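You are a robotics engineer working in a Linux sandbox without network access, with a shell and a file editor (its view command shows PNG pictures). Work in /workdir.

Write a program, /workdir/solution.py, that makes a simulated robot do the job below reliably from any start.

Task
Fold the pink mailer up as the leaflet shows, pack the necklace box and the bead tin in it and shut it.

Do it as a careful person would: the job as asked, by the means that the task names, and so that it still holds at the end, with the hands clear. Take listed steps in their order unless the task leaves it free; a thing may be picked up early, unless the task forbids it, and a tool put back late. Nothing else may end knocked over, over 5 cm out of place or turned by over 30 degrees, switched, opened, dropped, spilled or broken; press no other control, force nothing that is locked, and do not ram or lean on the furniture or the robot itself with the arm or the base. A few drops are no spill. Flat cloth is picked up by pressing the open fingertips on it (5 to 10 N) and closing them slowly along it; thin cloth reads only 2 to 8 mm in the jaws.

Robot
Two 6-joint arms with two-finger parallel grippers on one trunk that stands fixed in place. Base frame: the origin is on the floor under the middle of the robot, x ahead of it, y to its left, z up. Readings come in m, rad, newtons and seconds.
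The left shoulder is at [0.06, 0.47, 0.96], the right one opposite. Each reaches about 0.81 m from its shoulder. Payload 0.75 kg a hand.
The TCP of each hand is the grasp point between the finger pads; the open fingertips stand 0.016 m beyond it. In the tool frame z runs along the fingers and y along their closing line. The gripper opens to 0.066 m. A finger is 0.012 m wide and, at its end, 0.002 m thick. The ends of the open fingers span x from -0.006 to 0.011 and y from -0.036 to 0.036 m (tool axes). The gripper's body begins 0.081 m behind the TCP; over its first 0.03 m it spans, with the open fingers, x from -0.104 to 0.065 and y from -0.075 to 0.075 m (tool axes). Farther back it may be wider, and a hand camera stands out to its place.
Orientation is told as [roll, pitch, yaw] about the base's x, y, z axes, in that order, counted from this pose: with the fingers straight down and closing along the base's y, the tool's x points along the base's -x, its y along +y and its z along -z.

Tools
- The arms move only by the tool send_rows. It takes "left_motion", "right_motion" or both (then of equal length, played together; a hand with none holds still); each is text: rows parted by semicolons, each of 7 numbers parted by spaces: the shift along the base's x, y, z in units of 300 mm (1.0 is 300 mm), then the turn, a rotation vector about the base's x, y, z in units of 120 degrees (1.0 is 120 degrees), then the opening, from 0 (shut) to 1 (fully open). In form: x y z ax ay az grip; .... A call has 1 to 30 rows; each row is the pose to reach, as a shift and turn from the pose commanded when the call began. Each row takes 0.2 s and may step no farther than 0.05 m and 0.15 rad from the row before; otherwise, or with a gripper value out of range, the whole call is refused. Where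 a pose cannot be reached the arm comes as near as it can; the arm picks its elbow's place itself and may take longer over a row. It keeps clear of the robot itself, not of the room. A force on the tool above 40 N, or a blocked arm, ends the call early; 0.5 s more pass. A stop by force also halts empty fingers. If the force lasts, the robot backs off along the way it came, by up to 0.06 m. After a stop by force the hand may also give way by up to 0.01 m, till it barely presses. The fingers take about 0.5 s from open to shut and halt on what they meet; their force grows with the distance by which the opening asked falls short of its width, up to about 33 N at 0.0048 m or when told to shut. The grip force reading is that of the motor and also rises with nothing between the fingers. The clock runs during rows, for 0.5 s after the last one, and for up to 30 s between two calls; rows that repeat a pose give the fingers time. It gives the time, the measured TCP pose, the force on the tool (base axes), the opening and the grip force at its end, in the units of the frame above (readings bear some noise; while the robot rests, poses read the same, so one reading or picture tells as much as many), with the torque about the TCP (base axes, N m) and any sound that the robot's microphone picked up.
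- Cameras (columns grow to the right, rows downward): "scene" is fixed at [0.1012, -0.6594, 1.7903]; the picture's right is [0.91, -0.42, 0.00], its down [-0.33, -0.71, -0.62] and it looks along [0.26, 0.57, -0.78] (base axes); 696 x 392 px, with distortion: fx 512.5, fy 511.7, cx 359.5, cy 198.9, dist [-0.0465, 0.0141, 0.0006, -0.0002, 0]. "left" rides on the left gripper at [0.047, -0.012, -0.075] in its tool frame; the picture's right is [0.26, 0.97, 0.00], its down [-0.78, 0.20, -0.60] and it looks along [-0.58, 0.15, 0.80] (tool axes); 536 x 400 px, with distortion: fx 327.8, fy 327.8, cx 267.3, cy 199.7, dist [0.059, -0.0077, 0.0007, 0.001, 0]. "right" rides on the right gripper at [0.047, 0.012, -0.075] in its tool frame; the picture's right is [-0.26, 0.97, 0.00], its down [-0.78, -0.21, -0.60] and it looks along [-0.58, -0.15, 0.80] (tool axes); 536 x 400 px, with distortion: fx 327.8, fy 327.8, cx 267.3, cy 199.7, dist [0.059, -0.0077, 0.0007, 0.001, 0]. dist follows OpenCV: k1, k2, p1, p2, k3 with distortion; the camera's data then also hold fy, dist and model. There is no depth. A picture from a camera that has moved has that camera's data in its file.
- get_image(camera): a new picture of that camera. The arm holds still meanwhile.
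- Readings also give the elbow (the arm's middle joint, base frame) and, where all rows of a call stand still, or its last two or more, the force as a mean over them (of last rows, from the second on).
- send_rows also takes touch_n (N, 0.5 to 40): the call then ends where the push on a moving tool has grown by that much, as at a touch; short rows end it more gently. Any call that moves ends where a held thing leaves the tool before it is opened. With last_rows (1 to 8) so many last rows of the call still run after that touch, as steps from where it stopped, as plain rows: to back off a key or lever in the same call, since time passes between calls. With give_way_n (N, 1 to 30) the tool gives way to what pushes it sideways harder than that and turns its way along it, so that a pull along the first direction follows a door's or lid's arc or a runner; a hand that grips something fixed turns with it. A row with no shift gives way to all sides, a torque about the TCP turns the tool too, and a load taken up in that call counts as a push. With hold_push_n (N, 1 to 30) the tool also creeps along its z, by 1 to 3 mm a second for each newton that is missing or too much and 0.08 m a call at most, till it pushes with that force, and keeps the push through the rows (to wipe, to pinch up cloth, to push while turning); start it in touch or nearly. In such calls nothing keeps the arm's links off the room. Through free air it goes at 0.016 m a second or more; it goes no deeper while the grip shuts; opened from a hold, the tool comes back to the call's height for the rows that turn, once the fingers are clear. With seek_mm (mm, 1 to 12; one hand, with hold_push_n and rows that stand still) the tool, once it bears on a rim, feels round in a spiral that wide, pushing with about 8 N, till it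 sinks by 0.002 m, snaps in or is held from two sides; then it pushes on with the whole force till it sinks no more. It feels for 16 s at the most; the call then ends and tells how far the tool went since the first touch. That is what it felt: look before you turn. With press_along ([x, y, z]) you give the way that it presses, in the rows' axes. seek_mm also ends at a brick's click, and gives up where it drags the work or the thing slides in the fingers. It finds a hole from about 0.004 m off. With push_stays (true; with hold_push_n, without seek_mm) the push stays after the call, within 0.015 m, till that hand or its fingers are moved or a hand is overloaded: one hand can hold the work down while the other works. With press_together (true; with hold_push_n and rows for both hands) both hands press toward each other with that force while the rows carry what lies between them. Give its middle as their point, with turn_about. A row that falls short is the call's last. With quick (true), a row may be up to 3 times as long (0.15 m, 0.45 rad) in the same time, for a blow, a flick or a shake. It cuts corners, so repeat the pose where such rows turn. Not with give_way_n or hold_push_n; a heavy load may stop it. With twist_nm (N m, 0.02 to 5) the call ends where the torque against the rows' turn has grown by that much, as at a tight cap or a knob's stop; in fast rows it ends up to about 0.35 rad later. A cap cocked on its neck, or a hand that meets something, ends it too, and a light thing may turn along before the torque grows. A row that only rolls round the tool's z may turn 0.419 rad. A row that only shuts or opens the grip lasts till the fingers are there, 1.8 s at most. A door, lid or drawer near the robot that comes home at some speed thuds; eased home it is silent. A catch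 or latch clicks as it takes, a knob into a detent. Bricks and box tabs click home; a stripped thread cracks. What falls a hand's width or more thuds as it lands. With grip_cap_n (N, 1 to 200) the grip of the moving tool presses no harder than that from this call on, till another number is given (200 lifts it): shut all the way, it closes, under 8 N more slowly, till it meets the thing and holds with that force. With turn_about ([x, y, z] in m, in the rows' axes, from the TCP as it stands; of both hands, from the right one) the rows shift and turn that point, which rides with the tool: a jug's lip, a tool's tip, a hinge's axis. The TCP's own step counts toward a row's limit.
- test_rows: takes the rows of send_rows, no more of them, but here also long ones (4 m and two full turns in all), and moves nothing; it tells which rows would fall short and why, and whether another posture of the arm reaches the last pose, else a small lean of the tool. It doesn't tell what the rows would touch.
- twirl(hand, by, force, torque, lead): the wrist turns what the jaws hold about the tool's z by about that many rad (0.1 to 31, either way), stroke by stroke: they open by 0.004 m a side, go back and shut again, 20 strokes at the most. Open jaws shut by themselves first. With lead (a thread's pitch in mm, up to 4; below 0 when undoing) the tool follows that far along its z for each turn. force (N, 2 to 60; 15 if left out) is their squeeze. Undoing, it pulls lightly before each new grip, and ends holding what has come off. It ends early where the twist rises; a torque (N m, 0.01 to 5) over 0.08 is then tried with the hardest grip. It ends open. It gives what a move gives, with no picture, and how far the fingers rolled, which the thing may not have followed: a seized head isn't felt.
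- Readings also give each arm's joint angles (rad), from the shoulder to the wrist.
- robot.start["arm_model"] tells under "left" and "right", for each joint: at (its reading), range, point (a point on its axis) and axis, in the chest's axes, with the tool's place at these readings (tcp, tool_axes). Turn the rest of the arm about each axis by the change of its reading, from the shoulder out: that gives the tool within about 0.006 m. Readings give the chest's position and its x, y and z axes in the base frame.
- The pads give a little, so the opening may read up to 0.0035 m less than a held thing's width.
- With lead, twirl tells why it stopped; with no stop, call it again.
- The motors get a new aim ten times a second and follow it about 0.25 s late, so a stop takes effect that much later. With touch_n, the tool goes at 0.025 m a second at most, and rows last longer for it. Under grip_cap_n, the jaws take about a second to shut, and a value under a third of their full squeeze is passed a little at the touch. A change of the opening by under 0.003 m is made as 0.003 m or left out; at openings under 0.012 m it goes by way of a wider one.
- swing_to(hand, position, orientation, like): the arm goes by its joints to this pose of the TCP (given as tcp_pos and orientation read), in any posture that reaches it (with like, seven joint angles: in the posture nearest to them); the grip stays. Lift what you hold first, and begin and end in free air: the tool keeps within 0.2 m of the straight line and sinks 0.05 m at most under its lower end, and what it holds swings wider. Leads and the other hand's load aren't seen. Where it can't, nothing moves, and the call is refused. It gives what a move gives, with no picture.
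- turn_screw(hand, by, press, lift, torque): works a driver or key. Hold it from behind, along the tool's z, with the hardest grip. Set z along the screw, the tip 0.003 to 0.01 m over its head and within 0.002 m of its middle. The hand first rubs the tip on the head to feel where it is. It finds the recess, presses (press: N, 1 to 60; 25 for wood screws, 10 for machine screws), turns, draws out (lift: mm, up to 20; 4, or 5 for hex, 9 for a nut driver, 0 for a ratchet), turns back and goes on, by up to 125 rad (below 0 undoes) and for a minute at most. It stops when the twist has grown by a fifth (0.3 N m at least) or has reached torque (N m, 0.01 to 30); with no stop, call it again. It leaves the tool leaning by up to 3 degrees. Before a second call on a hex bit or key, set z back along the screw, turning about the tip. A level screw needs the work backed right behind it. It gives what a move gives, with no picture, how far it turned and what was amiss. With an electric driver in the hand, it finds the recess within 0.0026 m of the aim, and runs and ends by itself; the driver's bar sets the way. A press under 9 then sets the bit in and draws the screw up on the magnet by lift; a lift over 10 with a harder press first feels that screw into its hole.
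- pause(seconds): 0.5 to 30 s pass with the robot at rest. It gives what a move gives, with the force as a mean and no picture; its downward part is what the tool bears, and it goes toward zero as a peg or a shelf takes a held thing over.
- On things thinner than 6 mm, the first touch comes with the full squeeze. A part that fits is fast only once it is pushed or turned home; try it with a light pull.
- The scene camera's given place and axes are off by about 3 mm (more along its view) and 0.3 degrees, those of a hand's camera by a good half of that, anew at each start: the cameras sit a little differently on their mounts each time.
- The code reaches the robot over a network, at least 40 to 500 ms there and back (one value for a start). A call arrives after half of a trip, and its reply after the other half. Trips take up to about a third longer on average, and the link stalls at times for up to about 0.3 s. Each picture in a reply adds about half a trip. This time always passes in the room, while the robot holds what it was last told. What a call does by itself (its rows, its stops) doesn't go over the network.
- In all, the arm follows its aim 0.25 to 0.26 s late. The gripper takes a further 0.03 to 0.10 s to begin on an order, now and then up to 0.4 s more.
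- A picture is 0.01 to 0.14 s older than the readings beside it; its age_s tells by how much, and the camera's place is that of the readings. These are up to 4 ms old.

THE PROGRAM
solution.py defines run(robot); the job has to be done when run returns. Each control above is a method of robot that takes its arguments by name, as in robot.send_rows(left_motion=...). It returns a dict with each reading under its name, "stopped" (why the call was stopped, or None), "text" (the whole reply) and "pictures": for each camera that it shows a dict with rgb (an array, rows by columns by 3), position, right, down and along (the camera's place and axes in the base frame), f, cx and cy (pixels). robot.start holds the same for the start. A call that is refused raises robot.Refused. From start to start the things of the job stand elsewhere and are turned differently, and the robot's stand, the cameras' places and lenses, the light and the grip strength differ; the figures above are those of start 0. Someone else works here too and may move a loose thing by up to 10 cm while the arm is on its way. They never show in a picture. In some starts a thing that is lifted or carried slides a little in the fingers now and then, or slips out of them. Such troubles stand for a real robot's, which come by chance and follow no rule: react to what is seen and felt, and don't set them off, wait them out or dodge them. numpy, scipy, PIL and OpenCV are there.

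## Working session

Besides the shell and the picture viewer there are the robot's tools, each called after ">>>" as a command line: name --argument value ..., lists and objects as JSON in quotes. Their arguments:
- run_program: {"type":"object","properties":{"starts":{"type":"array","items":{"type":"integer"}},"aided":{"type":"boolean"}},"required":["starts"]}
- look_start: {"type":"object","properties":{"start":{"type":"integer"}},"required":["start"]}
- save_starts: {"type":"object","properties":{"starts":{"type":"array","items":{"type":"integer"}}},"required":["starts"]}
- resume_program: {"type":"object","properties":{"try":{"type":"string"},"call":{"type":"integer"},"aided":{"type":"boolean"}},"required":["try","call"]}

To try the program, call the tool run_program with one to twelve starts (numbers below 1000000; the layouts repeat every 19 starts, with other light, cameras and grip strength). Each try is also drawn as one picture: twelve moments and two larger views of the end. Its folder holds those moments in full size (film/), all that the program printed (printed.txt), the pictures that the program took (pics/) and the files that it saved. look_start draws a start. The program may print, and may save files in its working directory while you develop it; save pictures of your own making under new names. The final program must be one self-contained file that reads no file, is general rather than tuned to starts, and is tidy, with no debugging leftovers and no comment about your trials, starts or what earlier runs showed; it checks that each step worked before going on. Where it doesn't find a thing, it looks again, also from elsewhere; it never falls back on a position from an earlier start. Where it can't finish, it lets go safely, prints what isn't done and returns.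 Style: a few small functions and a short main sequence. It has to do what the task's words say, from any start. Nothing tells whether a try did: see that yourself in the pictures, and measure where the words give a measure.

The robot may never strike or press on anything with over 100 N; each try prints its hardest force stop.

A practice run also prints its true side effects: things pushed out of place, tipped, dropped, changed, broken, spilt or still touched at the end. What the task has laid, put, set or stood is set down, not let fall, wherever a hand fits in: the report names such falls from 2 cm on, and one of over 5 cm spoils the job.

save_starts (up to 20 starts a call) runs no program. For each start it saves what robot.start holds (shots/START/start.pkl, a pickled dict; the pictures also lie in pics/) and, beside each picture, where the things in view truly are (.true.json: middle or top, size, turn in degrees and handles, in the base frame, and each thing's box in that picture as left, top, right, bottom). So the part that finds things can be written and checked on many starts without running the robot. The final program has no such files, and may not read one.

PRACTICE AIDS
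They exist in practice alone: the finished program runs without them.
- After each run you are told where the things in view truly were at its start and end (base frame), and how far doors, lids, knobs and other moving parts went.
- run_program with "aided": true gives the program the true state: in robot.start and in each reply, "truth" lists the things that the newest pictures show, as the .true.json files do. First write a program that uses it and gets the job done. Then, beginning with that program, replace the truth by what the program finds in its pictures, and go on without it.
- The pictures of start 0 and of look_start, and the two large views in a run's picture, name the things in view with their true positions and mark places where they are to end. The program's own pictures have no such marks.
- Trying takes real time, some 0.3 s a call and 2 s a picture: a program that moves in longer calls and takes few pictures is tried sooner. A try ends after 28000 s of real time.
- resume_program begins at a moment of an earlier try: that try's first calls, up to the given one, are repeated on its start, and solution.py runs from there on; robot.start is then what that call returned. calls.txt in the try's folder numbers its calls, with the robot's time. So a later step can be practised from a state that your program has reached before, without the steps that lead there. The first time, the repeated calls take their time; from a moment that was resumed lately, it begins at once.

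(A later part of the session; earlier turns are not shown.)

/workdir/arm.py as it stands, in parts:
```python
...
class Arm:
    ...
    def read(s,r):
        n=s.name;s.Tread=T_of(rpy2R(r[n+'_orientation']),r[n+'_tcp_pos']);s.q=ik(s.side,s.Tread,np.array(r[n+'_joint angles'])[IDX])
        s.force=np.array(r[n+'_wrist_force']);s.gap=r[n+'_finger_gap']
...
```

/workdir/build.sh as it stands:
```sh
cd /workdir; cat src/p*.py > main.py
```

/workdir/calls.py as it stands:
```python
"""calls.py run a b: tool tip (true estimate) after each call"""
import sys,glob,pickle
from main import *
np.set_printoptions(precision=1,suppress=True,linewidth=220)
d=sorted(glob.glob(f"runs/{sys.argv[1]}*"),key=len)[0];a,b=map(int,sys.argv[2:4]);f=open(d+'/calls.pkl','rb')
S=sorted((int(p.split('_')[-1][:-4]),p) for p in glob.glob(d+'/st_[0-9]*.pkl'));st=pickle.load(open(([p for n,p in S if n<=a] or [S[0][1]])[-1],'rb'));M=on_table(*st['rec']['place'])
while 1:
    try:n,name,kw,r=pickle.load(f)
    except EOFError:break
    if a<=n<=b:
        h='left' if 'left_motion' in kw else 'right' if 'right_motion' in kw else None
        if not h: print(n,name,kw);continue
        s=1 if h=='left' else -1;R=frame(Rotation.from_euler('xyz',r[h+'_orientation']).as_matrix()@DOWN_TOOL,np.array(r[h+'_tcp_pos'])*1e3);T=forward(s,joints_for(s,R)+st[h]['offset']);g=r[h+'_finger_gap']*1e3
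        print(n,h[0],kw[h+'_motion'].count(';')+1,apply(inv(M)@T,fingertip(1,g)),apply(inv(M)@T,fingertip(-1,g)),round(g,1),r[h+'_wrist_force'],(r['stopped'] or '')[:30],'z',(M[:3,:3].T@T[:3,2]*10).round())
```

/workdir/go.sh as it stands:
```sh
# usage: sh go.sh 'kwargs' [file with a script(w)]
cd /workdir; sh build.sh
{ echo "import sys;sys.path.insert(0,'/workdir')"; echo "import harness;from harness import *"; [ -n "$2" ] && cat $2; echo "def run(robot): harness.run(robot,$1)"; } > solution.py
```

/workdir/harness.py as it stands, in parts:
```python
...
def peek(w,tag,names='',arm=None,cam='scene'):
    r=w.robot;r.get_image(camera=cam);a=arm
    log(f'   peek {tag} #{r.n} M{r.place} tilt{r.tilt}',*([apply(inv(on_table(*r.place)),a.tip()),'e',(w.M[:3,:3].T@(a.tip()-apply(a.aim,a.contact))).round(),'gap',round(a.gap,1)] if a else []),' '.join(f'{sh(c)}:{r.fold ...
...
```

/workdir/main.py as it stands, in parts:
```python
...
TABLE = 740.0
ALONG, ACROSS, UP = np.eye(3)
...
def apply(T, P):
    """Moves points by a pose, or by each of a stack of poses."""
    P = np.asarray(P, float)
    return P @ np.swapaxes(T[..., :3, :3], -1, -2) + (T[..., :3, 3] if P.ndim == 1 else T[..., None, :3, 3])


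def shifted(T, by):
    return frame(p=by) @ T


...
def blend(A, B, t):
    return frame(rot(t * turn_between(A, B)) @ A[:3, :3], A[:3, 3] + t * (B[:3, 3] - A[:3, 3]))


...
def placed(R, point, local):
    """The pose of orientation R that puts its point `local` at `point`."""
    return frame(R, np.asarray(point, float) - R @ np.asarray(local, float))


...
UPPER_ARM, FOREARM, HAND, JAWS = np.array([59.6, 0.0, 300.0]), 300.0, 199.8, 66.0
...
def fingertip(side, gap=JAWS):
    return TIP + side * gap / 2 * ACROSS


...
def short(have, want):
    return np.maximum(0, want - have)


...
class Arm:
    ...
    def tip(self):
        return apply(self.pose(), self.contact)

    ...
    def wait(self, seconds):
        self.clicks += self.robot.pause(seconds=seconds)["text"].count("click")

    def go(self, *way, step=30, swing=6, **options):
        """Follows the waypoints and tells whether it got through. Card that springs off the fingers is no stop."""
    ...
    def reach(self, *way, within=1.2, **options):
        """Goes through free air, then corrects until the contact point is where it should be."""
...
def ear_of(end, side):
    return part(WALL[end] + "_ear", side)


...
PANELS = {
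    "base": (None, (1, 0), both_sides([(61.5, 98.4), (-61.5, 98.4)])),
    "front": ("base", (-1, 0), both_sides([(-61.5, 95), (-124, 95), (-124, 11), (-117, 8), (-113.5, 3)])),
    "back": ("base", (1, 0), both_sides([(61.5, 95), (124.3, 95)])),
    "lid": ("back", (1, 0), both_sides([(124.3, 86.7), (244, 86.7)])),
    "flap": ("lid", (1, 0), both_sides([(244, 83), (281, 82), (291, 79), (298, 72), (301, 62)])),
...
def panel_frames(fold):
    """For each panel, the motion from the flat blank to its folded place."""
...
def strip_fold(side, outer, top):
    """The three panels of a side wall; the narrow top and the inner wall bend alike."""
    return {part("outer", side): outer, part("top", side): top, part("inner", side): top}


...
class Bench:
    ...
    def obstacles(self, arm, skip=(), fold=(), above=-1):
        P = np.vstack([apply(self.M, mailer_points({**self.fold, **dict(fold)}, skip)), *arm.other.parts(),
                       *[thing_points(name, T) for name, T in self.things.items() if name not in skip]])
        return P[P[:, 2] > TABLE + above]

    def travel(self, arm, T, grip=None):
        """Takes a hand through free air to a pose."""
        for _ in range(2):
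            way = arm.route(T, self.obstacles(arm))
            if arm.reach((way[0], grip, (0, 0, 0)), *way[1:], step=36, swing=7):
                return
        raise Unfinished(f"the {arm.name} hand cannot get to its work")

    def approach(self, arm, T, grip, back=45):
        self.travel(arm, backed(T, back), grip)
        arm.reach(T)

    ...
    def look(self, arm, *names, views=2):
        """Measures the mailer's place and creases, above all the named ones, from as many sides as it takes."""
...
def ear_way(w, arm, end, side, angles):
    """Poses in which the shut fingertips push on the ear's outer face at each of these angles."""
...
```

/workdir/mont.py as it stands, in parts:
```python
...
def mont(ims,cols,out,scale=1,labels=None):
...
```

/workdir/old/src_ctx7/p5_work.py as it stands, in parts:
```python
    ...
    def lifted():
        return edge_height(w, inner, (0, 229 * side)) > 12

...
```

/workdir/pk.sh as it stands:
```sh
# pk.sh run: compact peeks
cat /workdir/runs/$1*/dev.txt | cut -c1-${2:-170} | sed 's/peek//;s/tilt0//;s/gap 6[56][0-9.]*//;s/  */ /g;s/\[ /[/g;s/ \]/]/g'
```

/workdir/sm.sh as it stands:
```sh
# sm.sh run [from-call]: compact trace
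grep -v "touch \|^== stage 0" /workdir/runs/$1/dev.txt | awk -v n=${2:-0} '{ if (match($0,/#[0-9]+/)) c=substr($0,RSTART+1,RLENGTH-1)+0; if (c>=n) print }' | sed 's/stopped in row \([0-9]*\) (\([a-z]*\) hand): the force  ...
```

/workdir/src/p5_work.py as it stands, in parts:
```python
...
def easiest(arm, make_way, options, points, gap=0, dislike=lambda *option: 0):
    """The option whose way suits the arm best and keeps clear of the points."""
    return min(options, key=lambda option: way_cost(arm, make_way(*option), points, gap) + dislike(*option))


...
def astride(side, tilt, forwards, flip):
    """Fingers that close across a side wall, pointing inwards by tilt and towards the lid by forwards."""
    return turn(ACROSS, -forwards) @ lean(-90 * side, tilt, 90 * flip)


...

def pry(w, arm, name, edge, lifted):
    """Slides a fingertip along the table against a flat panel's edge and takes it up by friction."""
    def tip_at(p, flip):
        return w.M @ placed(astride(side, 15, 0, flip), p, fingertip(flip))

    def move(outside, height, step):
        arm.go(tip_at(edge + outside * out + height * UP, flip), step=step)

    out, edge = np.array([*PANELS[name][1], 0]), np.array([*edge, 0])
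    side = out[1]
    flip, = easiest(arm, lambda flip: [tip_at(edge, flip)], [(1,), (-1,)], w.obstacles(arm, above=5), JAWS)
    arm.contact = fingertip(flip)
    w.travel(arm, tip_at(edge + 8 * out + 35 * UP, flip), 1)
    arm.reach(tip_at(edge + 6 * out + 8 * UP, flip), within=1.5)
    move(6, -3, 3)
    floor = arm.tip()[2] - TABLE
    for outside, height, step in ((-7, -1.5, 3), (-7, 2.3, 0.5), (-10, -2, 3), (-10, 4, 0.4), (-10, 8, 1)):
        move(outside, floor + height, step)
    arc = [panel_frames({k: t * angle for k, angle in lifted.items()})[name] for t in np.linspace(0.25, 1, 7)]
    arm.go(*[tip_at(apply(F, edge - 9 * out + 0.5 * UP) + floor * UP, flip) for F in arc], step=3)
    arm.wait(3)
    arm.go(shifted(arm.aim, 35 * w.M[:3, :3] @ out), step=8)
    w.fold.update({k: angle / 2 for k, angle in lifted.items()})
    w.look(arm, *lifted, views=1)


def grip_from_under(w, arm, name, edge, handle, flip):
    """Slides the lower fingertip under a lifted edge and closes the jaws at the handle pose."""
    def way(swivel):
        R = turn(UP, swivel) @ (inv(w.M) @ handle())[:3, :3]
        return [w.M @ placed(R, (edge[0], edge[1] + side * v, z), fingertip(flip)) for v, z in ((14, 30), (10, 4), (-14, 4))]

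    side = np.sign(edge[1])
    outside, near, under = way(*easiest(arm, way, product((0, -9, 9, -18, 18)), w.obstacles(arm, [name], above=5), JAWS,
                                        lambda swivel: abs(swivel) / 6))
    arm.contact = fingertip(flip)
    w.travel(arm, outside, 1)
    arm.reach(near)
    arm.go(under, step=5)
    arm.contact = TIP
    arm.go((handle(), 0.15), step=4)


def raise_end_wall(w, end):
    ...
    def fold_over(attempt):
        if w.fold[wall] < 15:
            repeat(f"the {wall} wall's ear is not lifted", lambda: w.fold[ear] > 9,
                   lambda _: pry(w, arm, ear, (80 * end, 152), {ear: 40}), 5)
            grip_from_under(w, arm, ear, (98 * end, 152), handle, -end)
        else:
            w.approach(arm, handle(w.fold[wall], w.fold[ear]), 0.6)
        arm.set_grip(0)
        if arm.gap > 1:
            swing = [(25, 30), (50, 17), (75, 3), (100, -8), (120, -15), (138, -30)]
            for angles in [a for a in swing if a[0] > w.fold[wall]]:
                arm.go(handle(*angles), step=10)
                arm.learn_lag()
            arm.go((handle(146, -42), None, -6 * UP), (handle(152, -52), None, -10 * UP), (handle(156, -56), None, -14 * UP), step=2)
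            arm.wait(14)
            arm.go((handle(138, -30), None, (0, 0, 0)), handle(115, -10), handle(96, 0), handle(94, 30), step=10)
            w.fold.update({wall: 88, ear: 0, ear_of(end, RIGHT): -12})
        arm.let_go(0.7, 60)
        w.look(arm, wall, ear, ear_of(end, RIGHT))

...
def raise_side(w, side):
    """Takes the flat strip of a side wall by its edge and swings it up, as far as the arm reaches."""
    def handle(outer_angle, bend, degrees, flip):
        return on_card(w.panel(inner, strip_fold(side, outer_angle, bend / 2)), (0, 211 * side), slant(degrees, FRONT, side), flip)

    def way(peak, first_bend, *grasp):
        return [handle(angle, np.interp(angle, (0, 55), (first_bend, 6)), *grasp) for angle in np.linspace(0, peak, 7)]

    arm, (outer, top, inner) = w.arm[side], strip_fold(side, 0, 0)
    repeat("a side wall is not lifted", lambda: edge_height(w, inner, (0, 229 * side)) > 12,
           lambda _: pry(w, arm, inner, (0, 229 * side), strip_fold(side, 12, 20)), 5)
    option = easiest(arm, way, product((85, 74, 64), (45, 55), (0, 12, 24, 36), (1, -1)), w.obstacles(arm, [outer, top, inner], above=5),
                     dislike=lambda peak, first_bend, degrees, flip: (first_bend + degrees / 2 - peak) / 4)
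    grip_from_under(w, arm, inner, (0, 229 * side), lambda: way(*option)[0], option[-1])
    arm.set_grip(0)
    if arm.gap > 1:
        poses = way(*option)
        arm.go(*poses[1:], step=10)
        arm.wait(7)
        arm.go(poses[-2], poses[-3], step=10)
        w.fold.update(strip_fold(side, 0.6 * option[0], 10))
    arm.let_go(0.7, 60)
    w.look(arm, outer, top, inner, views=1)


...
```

```bash
cd /workdir && python3 - <<'E'
import re
p='src/p5_work.py';s=open(p).read()
a=s.index('def pry(');b=s.index('def grip_from_under')
s=s[:a]+'''def pry(w, arm, name, edge, lifted):
    """Lifts a flat panel with one fingertip against its edge: a little by friction, then ever more from underneath."""
    def tip_at(p, tilt, flip):
        return w.M @ placed(astride(side, tilt, 0, flip), p, fingertip(flip))

    def lifting(share, tilt, flip):
        F = panel_frames({k: share * angle for k, angle in lifted.items()})[name]
        return tip_at(apply(F, edge) + floor * UP, tilt, flip), None, -6 * (w.M @ F)[:3, :3] @ out

    out, edge, floor = np.array([*PANELS[name][1], 0]), np.array([*edge, 0]), 0
    side = out[1]
    flip, = easiest(arm, lambda flip: [lifting(0, 10, flip), lifting(1, 20, flip)], [(1,), (-1,)], w.obstacles(arm, lifted, above=5), JAWS)
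    arm.contact = fingertip(flip)
    w.travel(arm, tip_at(edge + 8 * out + 35 * UP, 10, flip), 1)
    for peak, tilt in ((0.13, 10), (0.5, 10), (1, 20)):
        arm.reach((tip_at(edge + 8 * out + 8 * UP, tilt, flip), None, (0, 0, 0)), within=1.5, step=5)
        arm.go(tip_at(edge + 6 * out - 3 * UP, tilt, flip), step=3)
        floor = arm.tip()[2] - TABLE
        flat, _, push = lifting(0, tilt, flip)
        arm.go((shifted(flat, -3 * UP), None, push), step=2)
        arm.go(shifted(flat, 4 * UP), step=0.5)
        arc = [lifting(share, tilt, flip) for share in np.linspace(0.1, peak, 5)]
        arm.go(*arc, step=3)
        arm.wait(3)
        arm.go(*arc[::-1], shifted(flat, 4 * UP), step=3)
    arm.go((tip_at(edge + 20 * out + 8 * UP, 20, flip), None, (0, 0, 0)), step=8)
    w.fold.update({k: 0.6 * short(12, angle) for k, angle in lifted.items()})
    w.look(arm, *lifted, views=1)


'''+s[b:]
s=s.replace("pry(w, arm, ear, (80 * end, 152), {ear: 40}), 5)","pry(w, arm, ear, (82 * end, 152), {ear: 42}), 4)")
s=s.replace("strip_fold(side, 12, 20)), 5)","strip_fold(side, 26, 12)), 4)")
open(p,'w').write(s)
E
sh sm.sh 062_start1 225 150 | head -40; python3 calls.py 062_start1 296 345 | cut -c1-130
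```

```text
 see #237 l1 M407,231,-4 plan[-1. 7. 1.] e[-0.1 4.3 0.3] 
hold_flat #237 -25
 see #251 l1 M404,229,-4 plan[3. 6. 0.] e[0.9 4.8 0.6] 
raise_end_wall #251 -1
pry #251 left left_front_ear (-80, 152)
 see #268 l1 M405,227,-4 plan[-0. 7. 1.] e[-2.1 4. 0.9] Lfe:22(20) 
 see #297 l2 M404,229,-4 e[0.8 4.1 0.5] front:90(89) Lfe:3(4) Rfe:-20(-21) 
== stage 3 the left side #297 real660
fold_ear #297 -1 1
 see #316 l2 M433,223,-12 plan[-28. 10. 9.] e[1.2 5.1 0.6] front:90(90) Lfe:16(16) AGAIN
 see #319 l3 M433,223,-12 plan[1. 5. 1.] e[1.2 5.1 0.8] front:90(90) Lfe:16(16) 
 see #334 l2 M433,223,-12 plan[1. 5. 1.] e[0.9 4.7 0.8] front:76(75) Lfe:89(90) 
fold_ear #334 1 1
 see #357 l2 M354,223,9 plan[80. 5. -20.] e[79.9 4.7 -20.2]* front:90(75)* back:80(78) lid:-40(0)* Lbe:3?(86) Lw:-33(-3)* AGAIN
 see #363 l3 M354,223,9 plan[80. 5. -20.] e[79.9 4.7 -20.2]* front:90(75)* back:80(78) lid:-40(0)* Lbe:3?(86) Lw:-33(-3)* AGAIN
 see #369 l3 M354,223,9 plan[80. 5. -20.] e[79.9 4.7 -20.2]* front:90(75)* back:80(78) lid:-40(0)* flap:0(1) Lfe:88(90) Lbe:0(86)* Lo:0?(-0) Lt:1?(2) 
 see #375 l3 M354,223,9 plan[80. 5. -20.] e[79.9 4.7 -20.2]* front:90(75)* back:80(78) lid:-40(0)* flap:0(1) Lfe:88?(90) Lbe:0(86)* Lo:0?(-0) Lt:1?(2)
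 see #379 l3 M354,223,9 plan[80. 5. -20.] e[79.9 4.7 -20.2]* front:90(75)* back:80(78) lid:-40(0)* flap:0(1) Lfe:88(90) Lbe:0(86)* Lo:0(-0) Lt:1?(2) L
== end FAIL the left side: the mailer is not seen clearly #379 real1036
 peek end #380 M[354. 223. 9.] tilt0 front:90? back:80? lid:-40 Lfe:88 Lw:-33 Rfe:-20 Rbe:-10
296 l 1 [-114.    34.9  166.6] [-117.   -30.5  173.8] 65.9 [-1.5, 1.9, -0.2]  z [ -0.  -1. -10.]
297 get_image {'camera': 'left'}
298 l 30 [-121.3  152.8  179.6] [-121.3  152.8  179.6] 0.0 [6.7, 0.1, -1.2]  z [-1. -5. -9.]
299 l 30 [-89.4 190.7 116.4] [-89.4 190.7 116.4] 0.0 [0.9, 3.1, 4.3]  z [ 4. -7. -5.]
300 l 2 [-99.8 170.2  67.6] [-99.8 170.2  67.6] 0.0 [2.4, 1.9, 3.4]  z [ 4. -7. -6.]
301 l 2 [-81.8 140.3  39.3] [-81.8 140.3  39.3] 0.0 [-2.9, -0.5, 4.9]  z [ 4. -7. -6.]
302 l 1 [-79.1 139.9  40.8] [-79.1 139.9  40.8] 0.0 [-1.8, 1.2, -4.1]  z [ 4. -7. -6.]
303 l 1 [-80.2 138.8  40.6] [-80.2 138.8  40.6] 0.0 [1.1, 0.9, 0.2]  z [ 4. -7. -6.]
304 l 11 [-28.8 118.3  39.1] [-28.8 118.3  39.1] 0.0 [-7.4, 3.4, 5.1]  z [ 4. -7. -6.]
305 l 14 [-40.9  62.1  41.8] [-40.9  62.1  41.8] 0.0 [7.6, 1.6, -5.9]  z [-2. -8. -6.]
306 pause {'seconds': 12}
307 l 21 [-51.6 163.6  73.1] [-51.6 163.6  73.1] 0.0 [4.0, -0.2, -4.3]  z [ 4. -7. -6.]
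308 l 20 [-23.3 129.2 153.2] [ 12.6 170.2 116.2] 65.9 [2.3, 0.4, 3.6]  z [ 3. -8. -6.]
309 l 1 [-23.9 130.7 151. ] [ 11.7 172.2 114.1] 65.9 [1.7, 0.9, 2.5]  z [ 3. -8. -6.]
310 l 1 [-24.5 132.8 150.5] [ 10.9 174.4 113.6] 65.9 [-6.2, -1.3, 1.6]  z [ 3. -8. -6.]
311 get_image {'camera': 'left'}
312 l 22 [-120.3   54.6  155.4] [-86.3   2.9 178. ] 65.9 [2.8, -0.8, -2.4]  z [ 2. -3. -9.]
313 l 1 [-117.3   56.3  154. ] [-83.    4.8 176.8] 65.9 [-7.9, 3.5, -0.2]  z [ 2. -3. -9.]
314 l 1 [-118.6   52.8  155.2] [-84.    1.5 177.8] 65.9 [-5.1, 4.8, -1.4]  z [ 2. -3. -9.]
315 l 1 [-118.4   53.4  155.2] [-84.    2.  177.8] 65.9 [6.2, -3.6, 1.3]  z [ 2. -3. -9.]
316 get_image {'camera': 'left'}
317 l 26 [-81.  126.6 215.4] [-41.5 179.  209.9] 65.9 [7.0, -0.1, -1.0]  z [ 6. -5. -6.]
318 l 1 [-81.9 126.7 210.6] [-42.5 179.2 205. ] 65.9 [-0.5, -0.2, 4.1]  z [ 6. -5. -6.]
319 get_image {'camera': 'left'}
320 l 15 [-28.6 181.9  69.4] [-28.6 181.9  69.4] 0.0 [1.7, 1.1, 3.4]  z [ 1. -8. -6.]
321 l 1 [-28.7 182.1  67.7] [-28.7 182.1  67.7] 0.0 [-0.7, -1.6, 2.6]  z [ 1. -8. -6.]
322 l 2 [-23.2 146.2  40.8] [-23.2 146.2  40.8] 0.0 [2.1, 1.7, 3.3]  z [ 1. -8. -6.]
323 l 10 [ 21.9 113.3  40.4] [ 21.9 113.3  40.4] 0.0 [-5.8, 1.6, 4.0]  z [ 1. -8. -6.]
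324 l 12 [-4.6 66.8 41.4] [-4.6 66.8 41.4] 0.0 [-6.5, 0.4, 5.5]  z [-3. -7. -6.]
325 pause {'seconds': 12}
326 l 19 [  9.2 163.4  67.5] [  9.2 163.4  67.5] 0.0 [-0.1, -0.8, -5.7]  z [ 1. -8. -6.]
327 l 10 [ 41.7 105.5 157.3] [ 55.2 160.  122.8] 65.9 [0.7, 0.4, -5.7]  z [ 2. -6. -8.]
328 l 1 [ 44.  107.4 159. ] [ 57.7 162.1 124.9] 65.9 [-0.8, -1.3, -6.1]  z [ 2. -6. -8.]
329 l 1 [ 44.9 107.1 160.7] [ 58.2 161.6 126.2] 65.9 [8.7, -0.7, -3.1]  z [ 2. -6. -8.]
330 get_image {'camera': 'left'}
331 l 21 [ -5.8  -8.5 176. ] [ 51.8  22.5 184.2] 65.9 [1.3, -1.1, 3.4]  z [  2.  -1. -10.]
332 l 1 [ -5.2  -8.9 173. ] [ 52.   22.7 181. ] 65.9 [1.5, -0.4, 3.6]  z [  2.  -1. -10.]
333 l 1 [ -4.4  -7.5 171.3] [ 52.8  24.2 179.4] 65.9 [-7.1, 2.3, -0.4]  z [  2.  -1. -10.]
334 get_image {'camera': 'left'}
335 l 18 [147.7 133.7  81.4] [147.7 133.7  81.4] 0.0 [1.2, 1.2, 1.7]  z [ -2.  -1. -10.]
336 l 1 [143.4 126.   75.5] [143.4 126.   75.5] 0.0 [13.1, -2.1, -2.0]  z [ -2.  -1. -10.]
337 l 1 [144.  124.   79.9] [144.  124.   79.9] 0.0 [-3.7, 0.2, -3.5]  z [ -2.  -1. -10.]
338 l 1 [143.6 128.   77.2] [143.6 128.   77.2] 0.0 [14.8, -2.7, -2.2]  z [ -2.  -1. -10.]
339 l 2 [144.8 127.6  49.4] [144.8 127.6  49.4] 0.0 [12.6, 1.1, 9.0]  z [ -2.  -1. -10.]
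340 l 1 [139.6 134.3  39.9] [139.6 134.3  39.9] 0.0 [8.2, 4.1, 11.3]  z [ -2.  -1. -10.]
341 l 1 [140.4 134.5  39. ] [140.4 134.5  39. ] 0.0 [0.5, 7.3, 12.1]  z [ -2.  -1. -10.]
342 l 1 [140.6 134.7  37.7] [140.6 134.7  37.7] 0.0 [14.5, 7.8, 13.9]  z [ -2.  -1. -10.]
343 l 18 [ 70.  103.3  43.5] [ 70.  103.3  43.5] 0.0 [8.8, 5.1, 0.0]  z [ 1. -8. -6.]
344 l 12 [86.  73.6 39.2] [86.  73.6 39.2] 0.0 [-8.6, 18.1, 11.3]  z [ 3. -7. -6.]
345 pause {'seconds': 12}
```

```bash
cd /workdir && cat > x/ear1.py <<'E'
def script(w):
    arm=w.left;end=FRONT;side=LEFT;ear=ear_of(end,side);arm.contact=TIP
    way = ear_way(w, arm, end, side, np.linspace(w.fold[ear] - 16, 157, 9))
    w.approach(arm, way[0], 0);peek(w,'0','front Lfe Lo Lt',arm)
    for a,b in zip(way[:3],way[1:4]):
        for t in(.5,1):
            arm.go(blend(a,b,t),step=8);peek(w,'p','front Lfe Lo Lt',arm)
E
sh go.sh 'first=99,resume=("062_start1","s3"),script=script' x/ear1.py
```

```text
(no output)
```

>>> resume_program --try "062_start1" --call 297 --aided true

```text
start 1: the program ran to its end; ended at 630 s after 20 calls; force stops 0; side effects: order box left front ear is still touched; order box right inner is still touched; picture: runs/068_start1/film.png
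truly, at the start (base frame, m): pink mailer middle [0.449, 0.229, 0.741], turned -57.0 degrees; necklace box middle [0.509, -0.102, 0.758], turned -93.0 degrees; pink mailer inside top [0.452, 0.231, 0.743], turned -57.0 degrees; bead tin middle [0.406, -0.091, 0.757], turned 83.0 degrees; pink mailer left back ear middle [0.459, 0.382, 0.741], turned to 0.0 degrees (shut 90.0, open 0.0); pink mailer left outer wall middle [0.378, 0.338, 0.741], turned to 0.0 degrees (shut 90.0, open 0.0); pink mailer left wall top middle [0.359, 0.367, 0.741], turned to 0.0 degrees (shut 90.0, open 0.0); pink mailer left inner wall middle [0.34, 0.396, 0.741], turned to 0.0 degrees (shut 90.0, open 0.0); pink mailer left lid wing middle [0.544, 0.423, 0.741], turned to 0.0 degrees (shut 90.0, open 0.0); pink mailer back wall middle [0.527, 0.28, 0.741], turned to -0.0 degrees (shut 90.0, open 0.0); blue bead board middle [0.469, -0.098, 0.744], turned -97.0 degrees; pink mailer lid middle [0.603, 0.33, 0.741], turned to -0.0 degrees (shut 90.0, open 0.0); pink mailer left front ear middle [0.305, 0.282, 0.741], turned to -0.0 degrees (shut 90.0, open 0.0); pink mailer front wall middle [0.371, 0.179, 0.741], turned to 0.0 degrees (shut 90.0, open 0.0); pink mailer right front ear middle [0.439, 0.077, 0.741], turned to -0.0 degrees (shut 90.0, open 0.0); pink mailer tuck flap middle [0.677, 0.378, 0.741], turned to -0.0 degrees (shut 90.0, open 0.0)
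truly, at the end (base frame, m): pink mailer middle [0.405, 0.229, 0.743], turned -94.0 degrees; necklace box middle [0.511, -0.103, 0.758], turned -94.0 degrees; pink mailer inside top [0.409, 0.229, 0.745], turned -94.0 degrees; bead tin middle [0.408, -0.09, 0.757], turned 82.0 degrees; pink mailer left front ear middle [0.375, 0.345, 0.773], turned to 45.6 degrees (shut 90.0, open 0.0); pink mailer right inner wall middle [0.39, 0.03, 0.741], turned to 0.1 degrees (shut 90.0, open 0.0); pink mailer right wall top middle [0.392, 0.064, 0.741], turned to -0.1 degrees (shut 90.0, open 0.0); pink mailer left outer wall middle [0.415, 0.358, 0.744], turned to -2.8 degrees (shut 90.0, open 0.0); pink mailer left wall top middle [0.418, 0.393, 0.743], turned to 0.8 degrees (shut 90.0, open 0.0); pink mailer right outer wall middle [0.395, 0.099, 0.741], turned to 0.9 degrees (shut 90.0, open 0.0); pink mailer right front ear middle [0.328, 0.113, 0.772], turned to -20.2 degrees (shut 90.0, open 0.0); pink mailer left inner wall middle [0.42, 0.427, 0.742], turned to 0.2 degrees (shut 90.0, open 0.0); pink mailer left back ear middle [0.481, 0.345, 0.775], turned to 3.0 degrees (shut 90.0, open 0.0); pink mailer right back ear middle [0.469, 0.101, 0.769], turned to -12.4 degrees (shut 90.0, open 0.0); pink mailer front wall middle [0.346, 0.233, 0.774], turned to 95.3 degrees (shut 90.0, open 0.0); pink mailer left lid wing middle [0.502, 0.33, 0.866], turned to 0.1 degrees (shut 90.0, open 0.0)
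truly, parts that move: pink mailer left back ear turns from 90 (shut) to 0 (open) degrees: 0 at the start, -52.4 to 42.5 on the way, 3 at the end; pink mailer left outer wall turns from 90 (shut) to 0 (open) degrees: 0 at the start, -2.8 to 0.9 on the way, -2.8 at the end; pink mailer left wall top turns from 90 (shut) to 0 (open) degrees: 0 at the start, 0 to 0.8 on the way, 0.8 at the end; pink mailer left inner wall turns from 90 (shut) to 0 (open) degrees: 0 at the start, 0 to 0.2 on the way, 0.2 at the end; pink mailer left lid wing turns from 90 (shut) to 0 (open) degrees: 0 at the start, 0 to 0.1 on the way, 0.1 at the end; pink mailer back wall turns from 90 (shut) to 0 (open) degrees: -0 at the start, -0.6 to 147 on the way, 77.4 at the end; pink mailer lid turns from 90 (shut) to 0 (open) degrees: -0 at the start, -0.2 to 0.5 on the way, -0.2 at the end; pink mailer left front ear turns from 90 (shut) to 0 (open) degrees: -0 at the start, -52.4 to 45.6 on the way, 45.6 at the end
OK #316 t629 real41 fixes[]
```

```bash
cd /workdir && sh pk.sh 068
```

```text
 0 #304 M[404. 229. -4.] [-79.2 136.4 40.2] e [0. -0. -0.] gap 0.0 front:90.2 Lfe:3.2 Lo:0.3 Lt:0.8
 p #306 M[404. 229. -4.] [-71.6 138.2 40.4] e [-1. -0. -0.] gap 0.0 front:90.2 Lfe:3.2 Lo:0.2 Lt:0.8
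 p #308 M[404. 229. -4.] [-63.2 139.2 39.6] e [-1. -1. -1.] gap 0.0 front:90.2 Lfe:7.6 Lo:0.2 Lt:0.8
 p #310 M[404. 229. -4.] [-54.9 138.1 39.6] e [-1. -0. -1.] gap 0.0 front:90.2 Lfe:19.5 Lo:0.2 Lt:0.8
 p #312 M[404. 229. -4.] [-46.8 136.2 39.] e [-1. -0. -2.] gap 0.0 front:91.8 Lfe:28.1 Lo:0.2 Lt:0.8
 p #314 M[404. 229. -4.] [-39.7 131.8 39.6] e [-0. 0. -2.] gap 0.0 front:93.6 Lfe:37.6 Lo:-0.2 Lt:0.8
 p #316 M[405. 229. -4.] tilt1 [-34.9 127.8 39.3] e [-1. 1. -2.] gap 0.0 front:95.3 Lfe:45.6 Lo:-2.8 Lt:0.8
== end OK #316 t629 real41
 end #317 M[405. 229. -4.] tilt1 front:95.3 back:77.4? Lfe:45.6 Lbe:3.0 Lo:-2.8 Rfe:-20.2 Rbe:-12.4
```

```bash
cd /workdir && sh sm.sh 062_start8 215 150 | head -32; sh sm.sh 062_start10 440 150 | head -32; grep -n "roll_in\|raise_side\|click" runs/062_start5/dev.txt runs/062_start10/dev.txt | cut -c1-120
```

```text
 see #228 l2 M406,145,-2 e[-2.8 2.4 0.7] front:79(79) Lfe:82(83) 
fold_ear #228 1 1
 see #247 l2 M406,145,-2 e[-2.2 2. 0.7] back:68(68) Lbe:90(92) 
square_wall #247 1
 see #265 l2 M406,145,-1 e[-2.3 1.1 -0.1] back:83(83) Lbe:90?(91) 
 see #285 l2 M407,145,-2 e[-2.2 0.7 0.5] back:86(87) Lbe:90?(90) 
square_wall #285 -1
 see #303 l2 M408,145,-2 e[-2. 0.2 0.1] front:89(89) Lfe:82(82) 
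raise_side #303 1
pry #303 left left_inner (0, 229)
 see #317 l1 M410,144,-2 plan[-4. 1. 0.] e[-3.6 1.1 0. ] Lo:0(1) Lt:10(5) Li:1(6) 
 see #337 l1 M411,144,-3 plan[-5. 1. 1.] e[-3.6 2.6 0.6] Lo:0?(29) Lt:11(4) Li:1(8) 
roll_in #337 1
 see #359 l2 M412,144,-3 plan[-5. 3. 1.] e[-2.1 1.9 0.2] Lo:90(89) Lt:70(94)* Li:60(91)* 
roll_in #359 1
 !! 367 ['left stop r8 40 N 
 !! 369 ['left stop r12 40 N 
 !! 375 ['left stop r1 46 N 
 !! 378 ['left stop r8 48 N 
 see #391 l2 M407,144,-2 e[-2.9 1.9 0.4] Lo:42(41) Lt:54(65) Li:60(50) AGAIN
 see #396 l3 M407,144,-2 e[-2.9 1.8 0.5] Lo:42(41) Lt:54(66) Li:60(49) 
roll_in #396 1
 !! 402 ['left stop r10 40 N 
 !! 404 ['left stop r11 40 N 
 !! 410 ['left stop r1 48 N 
 !! 413 ['left stop r7 42 N 
 see #426 l2 M393,145,2 plan[11. 1. -3.] e[-3. 1.5 -0.1] Lo:40(39) Lt:54(59) Li:58(53) AGAIN
 see #431 l3 M393,145,2 e[-2.8 1.3 0. ] Lo:40(39) Lt:54(61) Li:58(51) 
== end FAIL the left side: the left wall is not rolled in #431 real1183
 peek end #432 M[394. 145. 2.] tilt0 front:87 back:86 Lfe:83? Lbe:90? Lo:40? Lt:54? Li:58 Rfe:-17 Rbe:-10
 see #445 r2 M300,129,11 e[-1.2 -4.4 -0.4] 
fold_ear #445 -1 -1
sweep_ear #445 -1 -1
 see #457 r1 M301,130,12 plan[-2. -5. -1.] e[-2.7 -1.1 -0.5] front:90(90) Rfe:8(10) 
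 see #477 r2 M301,130,12 e[-2.7 -1.1 -0.5] front:90(90) Rfe:88(86) AGAIN
 see #482 r3 M301,130,12 e[-1.1 0.9 -0.7] front:90(89) Rfe:88(87) 
fold_ear #482 1 -1
sweep_ear #482 1 -1
 see #498 r1 M299,130,11 e[0.9 0.9 0.3] back:88(87) Rbe:11(10) AGAIN
 see #500 r2 M299,130,11 e[-0.8 1.1 -0.9] back:88(89) Rbe:11(11) 
 see #522 r2 M300,130,11 e[-2.2 -1.2 0.6] back:88(87) Rbe:94(94) 
raise_side #522 -1
pry #522 right right_inner (0, -229)
 see #538 r1 M300,131,12 e[-3.9 0.2 -0.5] Ro:-0(1) Rt:6(-1) Ri:0?(5) 
pry #538 right right_inner (0, -229)
 see #556 r1 M301,132,12 plan[-5. -1. -0.] e[-4.5 -0.5 -0.3] Ro:-0?(2) Rt:10(3) Ri:-0(5) 
 see #573 r1 M301,131,12 plan[-5. 1. -0.] e[-0.9 0.2 -0.8] Ro:-0?(33) Rt:12(3) Ri:1(3) 
roll_in #573 -1
 !! 583 ['stopped in row 1 (right hand): the held thing left the tool; the commanded pose is now the measured one']
 see #599 r2 M302,132,12 e[-1.9 -0.8 -0.8] Ro:-0?(90) Rt:56(90)* Ri:48(90)* AGAIN
 see #605 r3 M302,132,12 e[-3.3 1.6 -0.9] Ro:-0?(50) Rt:56(61) Ri:48(41) AGAIN
 see #611 r3 M302,132,12 e[-4. 0.9 -0.9] front:90(92) back:89(86) lid:-0(3) flap:-0?(1) Lfe:90(89) Lbe:90(90) Lo:90(89) Lt:91(62)* Li:90(89) Lw:1(2) R
roll_in #611 -1
 !! 620 ['right stop r5 40 N 
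 !! 628 ['right stop r5 44 N 
 see #642 r2 M301,133,11 e[-3. -0.1 0.1] Ro:-0?(90) Rt:56(90)* Ri:48(90)* AGAIN
 see #648 r3 M302,133,12 plan[-4. -0. -1.] e[-4. -0.1 -0.9] Ro:-0?(90) Rt:56(90)* Ri:48(90)* AGAIN
 see #654 r3 M302,133,12 plan[-4. -0. -1.] e[-4.2 0.8 -0.6] front:90(91) back:89(85) lid:-0(4) flap:-0(1) Lfe:90(91) Lbe:90(90) Lo:90(92) Lt:91(90) Li
 see #660 r3 M302,133,12 plan[-4. 1. -1.] e[-3.4 1.4 -0.8] front:90(91) back:89(85) lid:-0(4) flap:-0(1) Lfe:90(91) Lbe:90(90) Lo:90(91) Lt:91(90) Li:
 see #665 r3 M302,133,12 e[-3.6 -0. -0.5] front:90(91) back:89(84) lid:-0(4) flap:-0(4) Lfe:90(91) Lbe:90(90) Lo:90(91) Lt:91(91) Li:90(66)* Lw:1(3) R
roll_in #665 -1
 !! 674 ['right stop r5 40 N 
runs/062_start5/dev.txt:45:raise_side #304 t617 1
runs/062_start5/dev.txt:51:raise_side #356 t725 1
runs/062_start5/dev.txt:53:roll_in #373 t760 1
runs/062_start5/dev.txt:54:   !! 383 ['heard: click, click']
runs/062_start5/dev.txt:71:raise_side #502 t1037 -1
runs/062_start5/dev.txt:77:roll_in #551 t1138 -1
runs/062_start5/dev.txt:78:   !! 563 ['heard: click, click']
runs/062_start10/dev.txt:41:raise_side #314 t762 1
runs/062_start10/dev.txt:49:roll_in #380 t925 1
runs/062_start10/dev.txt:50:   !! 396 ['heard: click, click']
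runs/062_start10/dev.txt:67:raise_side #522 t1268 -1
runs/062_start10/dev.txt:73:roll_in #573 t1387 -1
runs/062_start10/dev.txt:78:roll_in #611 t1463 -1
runs/062_start10/dev.txt:86:roll_in #665 t1585 -1
```

```bash
cd /workdir && python3 calls.py 062_start8 338 351 | cut -c1-125; echo; python3 calls.py 062_start10 576 590 | cut -c1-125;echo; python3 calls.py 062_start10 382 397 | cut -c1-125; ls runs/062_start8/pics | tail -22 | tr '\n' ' '
```

```text
338 l 9 [ -4.8 249.2  58.7] [ -4.8 249.2  58.7] 0.0 [3.2, -0.5, 3.3]  z [ 0. -6. -8.]
339 l 1 [ -6.7 247.2  58.3] [ -6.7 247.2  58.3] 0.0 [7.2, 1.3, -5.0]  z [ 0. -6. -8.]
340 l 1 [ -5.8 248.2  60.9] [ -5.8 248.2  60.9] 0.0 [-1.8, 0.6, -6.1]  z [ 0. -6. -8.]
341 l 21 [ -1.3 140.9  87. ] [ -5.5 104.9 103.5] 39.8 [9.1, -0.7, -5.1]  z [ 2. -4. -9.]
342 l 6 [ -0.1 119.9  65.4] [-3.9 55.1 76.2] 65.8 [-5.9, 6.2, 3.4]  z [ 4. -2. -9.]
343 l 11 [ -3.6 103.9  36.6] [-3.7 62.8 36.8] 41.1 [-4.9, 5.6, 5.5]  z [ 4. -0. -9.]
344 l 16 [ -2.4 102.1  14.9] [-2.3 93.8 14.9] 8.3 [1.9, -0.7, -1.4]  z [ 4.  0. -9.]
345 l 1 [ -2.  106.6  14.8] [-1.8 86.3 15. ] 20.3 [4.5, -2.7, 0.4]  z [ 4. -0. -9.]
346 l 2 [ -4.9 105.5  41.9] [-4.9 85.2 42. ] 20.3 [-0.7, 1.1, -6.2]  z [ 4. -0. -9.]
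347 l 1 [ -6.1 104.8  43.4] [-6.  84.5 43.6] 20.3 [-0.6, -1.1, -6.6]  z [ 4. -0. -9.]
348 l 1 [ -4.6 106.1  43.2] [-4.5 85.8 43.1] 20.3 [-4.4, 2.0, 4.5]  z [ 4.  0. -9.]
349 l 1 [ -4.3 103.1  43.1] [-4.  90.9 43. ] 12.2 [-7.5, 3.8, 3.0]  z [ 4.  0. -9.]
350 l 12 [  2.2 102.8  17. ] [ 2.3 89.5 17.1] 13.3 [-3.7, 2.6, 13.4]  z [ 4. -0. -9.]
351 l 1 [ -1.8 113.5   9.9] [-1.2 83.6  9.8] 29.9 [2.0, -2.3, 4.0]  z [ 4.  0. -9.]

576 r 21 [  -0.8 -102.9  101. ] [   3.8 -139.4   85.2] 40.0 [-3.3, -9.5, 2.6]  z [ 3.  4. -9.]
577 r 6 [  0.8 -53.7  78.5] [   5.  -118.2   68.2] 65.4 [-2.1, -11.4, 3.5]  z [ 5.  2. -9.]
578 r 11 [ -2.3 -59.9  39.9] [ -2.4 -99.5  39.2] 39.6 [-2.7, -9.8, 5.7]  z [ 5.  0. -9.]
579 r 16 [  2.6 -79.1  19.6] [  2.2 -98.3  19. ] 19.2 [2.9, 8.4, 2.5]  z [ 5.  0. -9.]
580 r 1 [ -0.5 -79.1  17.5] [  -0.8 -100.2   17. ] 21.1 [1.9, 6.9, -0.2]  z [ 5.  0. -9.]
581 r 2 [ -6.4 -80.1  33.4] [  -6.7 -100.6   33.3] 20.5 [1.9, 7.5, -10.3]  z [ 5. -0. -9.]
582 r 1 [ -5.5 -80.1  41.7] [  -5.7 -100.3   41.7] 20.2 [3.2, 13.4, -9.1]  z [ 5. -0. -9.]
583 r 1 [ -4.6 -80.1  46.2] [  -4.8 -100.1   46.1] 20.0 [-0.1, -3.6, 0.5] stopped in row 1 (right hand): z [ 5. -0. -9.]
584 l 1 [-5.1 97.3 18.6] [-5.1 88.5 18.7] 8.8 [-1.5, -2.9, 1.8]  z [ 4. -0. -9.]
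585 r 1 [  0.6 -79.2  57.5] [  0.4 -99.3  57. ] 20.2 [4.0, 15.7, -7.3]  z [ 5.  0. -9.]
586 r 1 [ -0.5 -80.3  52.8] [  -0.7 -100.2   52.5] 19.9 [-1.1, -1.8, 1.2]  z [ 5.  0. -9.]
587 r 1 [ -0.5 -85.2  50.7] [ -0.6 -99.9  50.5] 14.7 [-3.4, -8.3, 0.7]  z [ 5.  0. -9.]
588 r 12 [  8.8 -81.2  39.5] [  8.6 -96.5  39. ] 15.3 [-5.4, -9.3, 17.8]  z [ 5.  0. -9.]
589 r 1 [  6.3 -73.6  25.6] [   6.  -103.9   24.5] 30.3 [-0.9, 0.0, 5.3]  z [ 5.  0. -9.]
590 r 7 [-43.5 -76.1 104.2] [ -43.9 -106.3  103.6] 30.2 [3.2, 12.0, -3.8]  z [ 5.  0. -9.]

382 l 3 [ -4.8 243.9  59.7] [ -4.8 243.9  59.7] 0.0 [2.9, -0.9, 2.6]  z [ 0. -6. -8.]
383 l 1 [ -6.1 241.1  58.5] [ -6.1 241.1  58.5] 0.0 [-1.1, 1.1, 2.8]  z [ 0. -6. -8.]
384 l 1 [ -7.2 240.8  58.6] [ -7.2 240.8  58.6] 0.0 [5.9, 0.6, -5.1]  z [ 0. -6. -8.]
385 l 1 [ -7.  241.   59.1] [ -7.  241.   59.1] 0.0 [-2.1, 1.7, -5.7]  z [ 0. -6. -8.]
386 l 21 [  0.2 132.6  89.3] [ -3.8  96.8 105.3] 39.5 [10.7, -2.2, -3.9]  z [ 3. -4. -9.]
387 l 6 [ -1.  115.3  65.1] [-4.  50.4 75.9] 65.9 [-5.2, 6.6, 3.7]  z [ 4. -2. -9.]
388 l 11 [-4.2 97.7 34.2] [-4.  56.7 34.2] 41.0 [-5.0, 5.7, 5.8]  z [ 4.  0. -9.]
389 l 16 [-1.1 97.1 14.4] [-1.  88.6 14.3] 8.5 [2.6, -3.1, 4.6]  z [ 4.  0. -9.]
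390 l 1 [ -2.1 101.2  14.2] [-1.9 82.  14.2] 19.2 [-0.2, -0.5, 0.1]  z [ 4.  0. -9.]
391 l 2 [ -4.8 103.2  39.4] [-4.4 84.  39.2] 19.2 [-0.9, 2.2, -7.1]  z [ 4.  0. -9.]
392 l 1 [-3.5 97.6 43.6] [-3.4 78.4 43.6] 19.2 [7.0, -5.2, -6.0]  z [ 4.  0. -9.]
393 l 1 [-3.4 98.8 43.3] [-3.2 79.6 43.4] 19.2 [6.2, -7.4, -4.6]  z [ 4. -0. -9.]
394 l 1 [ -4.3 100.9  42.5] [-4.1 81.7 42.5] 19.2 [5.8, -5.8, -2.8]  z [ 4.  0. -9.]
395 l 1 [-5.  97.1 42.2] [-4.8 88.5 42.2] 8.7 [1.4, -0.3, -0.1]  z [ 4.  0. -9.]
396 l 12 [ 2.3 97.4 21.2] [ 2.5 88.  21.3] 9.4 [-6.5, 5.9, 19.0]  z [ 4.  0. -9.]
397 l 1 [ -3.  108.4   8.7] [-2.3 78.4  8.9] 30.0 [0.1, -1.0, 3.3]  z [ 4.  0. -9.]
381_left.json 381_left.png 383_scene.json 383_scene.png 404_left.json 404_left.png 406_left.json 406_left.png 434_left.json 434_left.png 439_left.json 439_left.png 444_left.json 444_left.png 470_left.json 470_left.png 476_left.json 476_left.png 481_left.json 481_left.png 482_scene.json 482_scene.png 
```

```bash
cd /workdir && cat pics.py | head -20; cat mont.py | head -12; ls runs/062_start8/pics | grep png | tail -16 | tr '\n' ' '; echo; ls runs/062_start10/pics | grep png | tail -34 | tr '\n' ' '
```

```text
import sys,glob,cv2
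from mont import mont
d=sorted(glob.glob('/workdir/runs/*'))[-1] if len(sys.argv)<2 or sys.argv[1]=='.' else glob.glob(f'/workdir/runs/{sys.argv[1]}*')[0]
P=[p for p in sorted(glob.glob(d+'/pics/*.png')) if '/000_' not in p]
if len(sys.argv)>2 and sys.argv[2]!='.': P=eval('P['+sys.argv[2]+']')
ims=[]
for p in P:
    im=cv2.imread(p)
    if 'scene' in p: im=cv2.resize(im[0:260,210:558],(536,400),interpolation=cv2.INTER_CUBIC)
    ims.append(im)
mont(ims,min(len(P),int(sys.argv[3]) if len(sys.argv)>3 else 3),'/workdir/v/a.png',float(sys.argv[4]) if len(sys.argv)>4 else 1,[p.split('/')[-1][:-4] for p in P])
import sys,cv2,numpy as np
def mont(ims,cols,out,scale=1,labels=None):
    ims=[cv2.imread(i) if isinstance(i,str) else i for i in ims]
    h=max(i.shape[0] for i in ims);w=max(i.shape[1] for i in ims)
    rows=(len(ims)+cols-1)//cols
    M=np.zeros((rows*h,cols*w,3),np.uint8)
    for k,i in enumerate(ims):
        i=i.copy()
        if labels: cv2.putText(i,str(labels[k]),(5,20),0,0.6,(0,255,255),2)
        M[k//cols*h:k//cols*h+i.shape[0],k%cols*w:k%cols*w+i.shape[1]]=i
    if scale!=1: M=cv2.resize(M,None,fx=scale,fy=scale,interpolation=cv2.INTER_AREA if scale<1 else cv2.INTER_CUBIC)
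    cv2.imwrite(out,M)
327_left.png 328_scene.png 341_left.png 346_left.png 361_left.png 381_left.png 383_scene.png 404_left.png 406_left.png 434_left.png 439_left.png 444_left.png 470_left.png 476_left.png 481_left.png 482_scene.png 
610_right.png 611_scene.png 627_right.png 628_scene.png 650_right.png 653_right.png 654_scene.png 659_right.png 660_scene.png 665_right.png 666_scene.png 691_right.png 696_right.png 697_scene.png 702_right.png 703_scene.png 708_right.png 709_scene.png 714_right.png 715_scene.png 719_right.png 720_scene.png 745_right.png 750_right.png 751_scene.png 756_right.png 757_scene.png 762_right.png 763_scene.png 768_right.png 769_scene.png 774_right.png 775_scene.png 776_scene.png 
```

```bash
cd /workdir && python3 -c "
from mont import mont
a='runs/062_start8/pics/';b='runs/062_start10/pics/'
mont([a+'361_left.png',a+'381_left.png',a+'341_left.png',b+'650_right.png',b+'653_right.png',b+'627_right.png'],3,'v/a.png',0.9,['8 a','8 b','8 pre','10 a','10 b','10 pre'])"; ls runs/062_start8/pics | grep png | tail -18 | head -8 | tr '\n' ' '; grep -n "get_image" runs/062_start8/calls.txt | tail -16 | cut -c1-50 | tr '\n' ' '
```

```text
308_scene.png 322_left.png 327_left.png 328_scene.png 341_left.png 346_left.png 361_left.png 381_left.png 284:284 655.9 s get_image 285:285 657.4 s get_image 298:298 683.0 s get_image 303:303 691.6 s get_image 317:317 730.8 s get_image 336:336 775.1 s get_image 337:337 776.5 s get_image 357:357 820.0 s get_image 359:359 825.9 s get_image 386:386 883.2 s get_image 391:391 892.8 s get_image 396:396 901.4 s get_image 421:421 954.4 s get_image 426:426 964.0 s get_image 431:431 972.8 s get_image 432:432 974.6 s get_image 
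```

View /workdir/v/a.png

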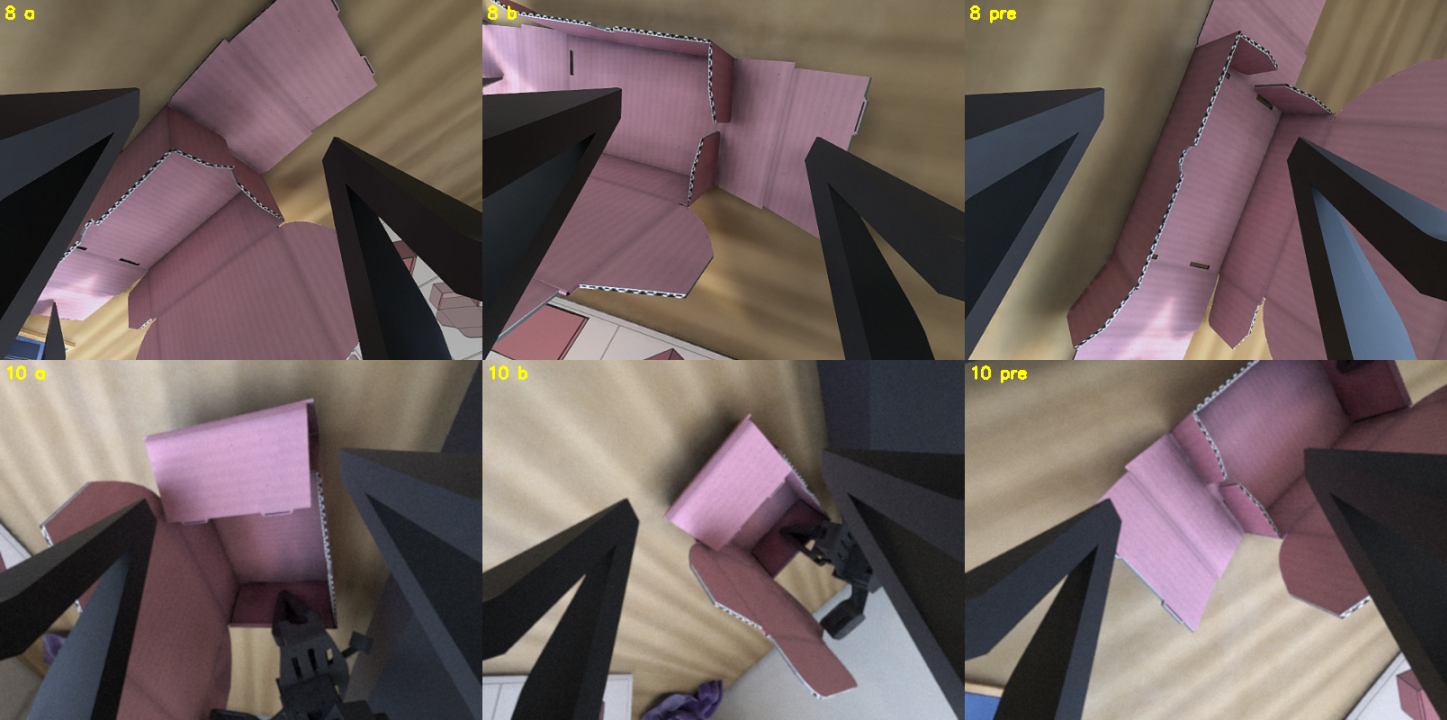

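```bash
cd /workdir && python3 -c "
from mont import mont
a='runs/062_start8/pics/'
mont([a+'404_left.png',a+'406_left.png'],2,'v/a.png',1.2,['8 a','8 b'])"
```

```text
(no output)
```

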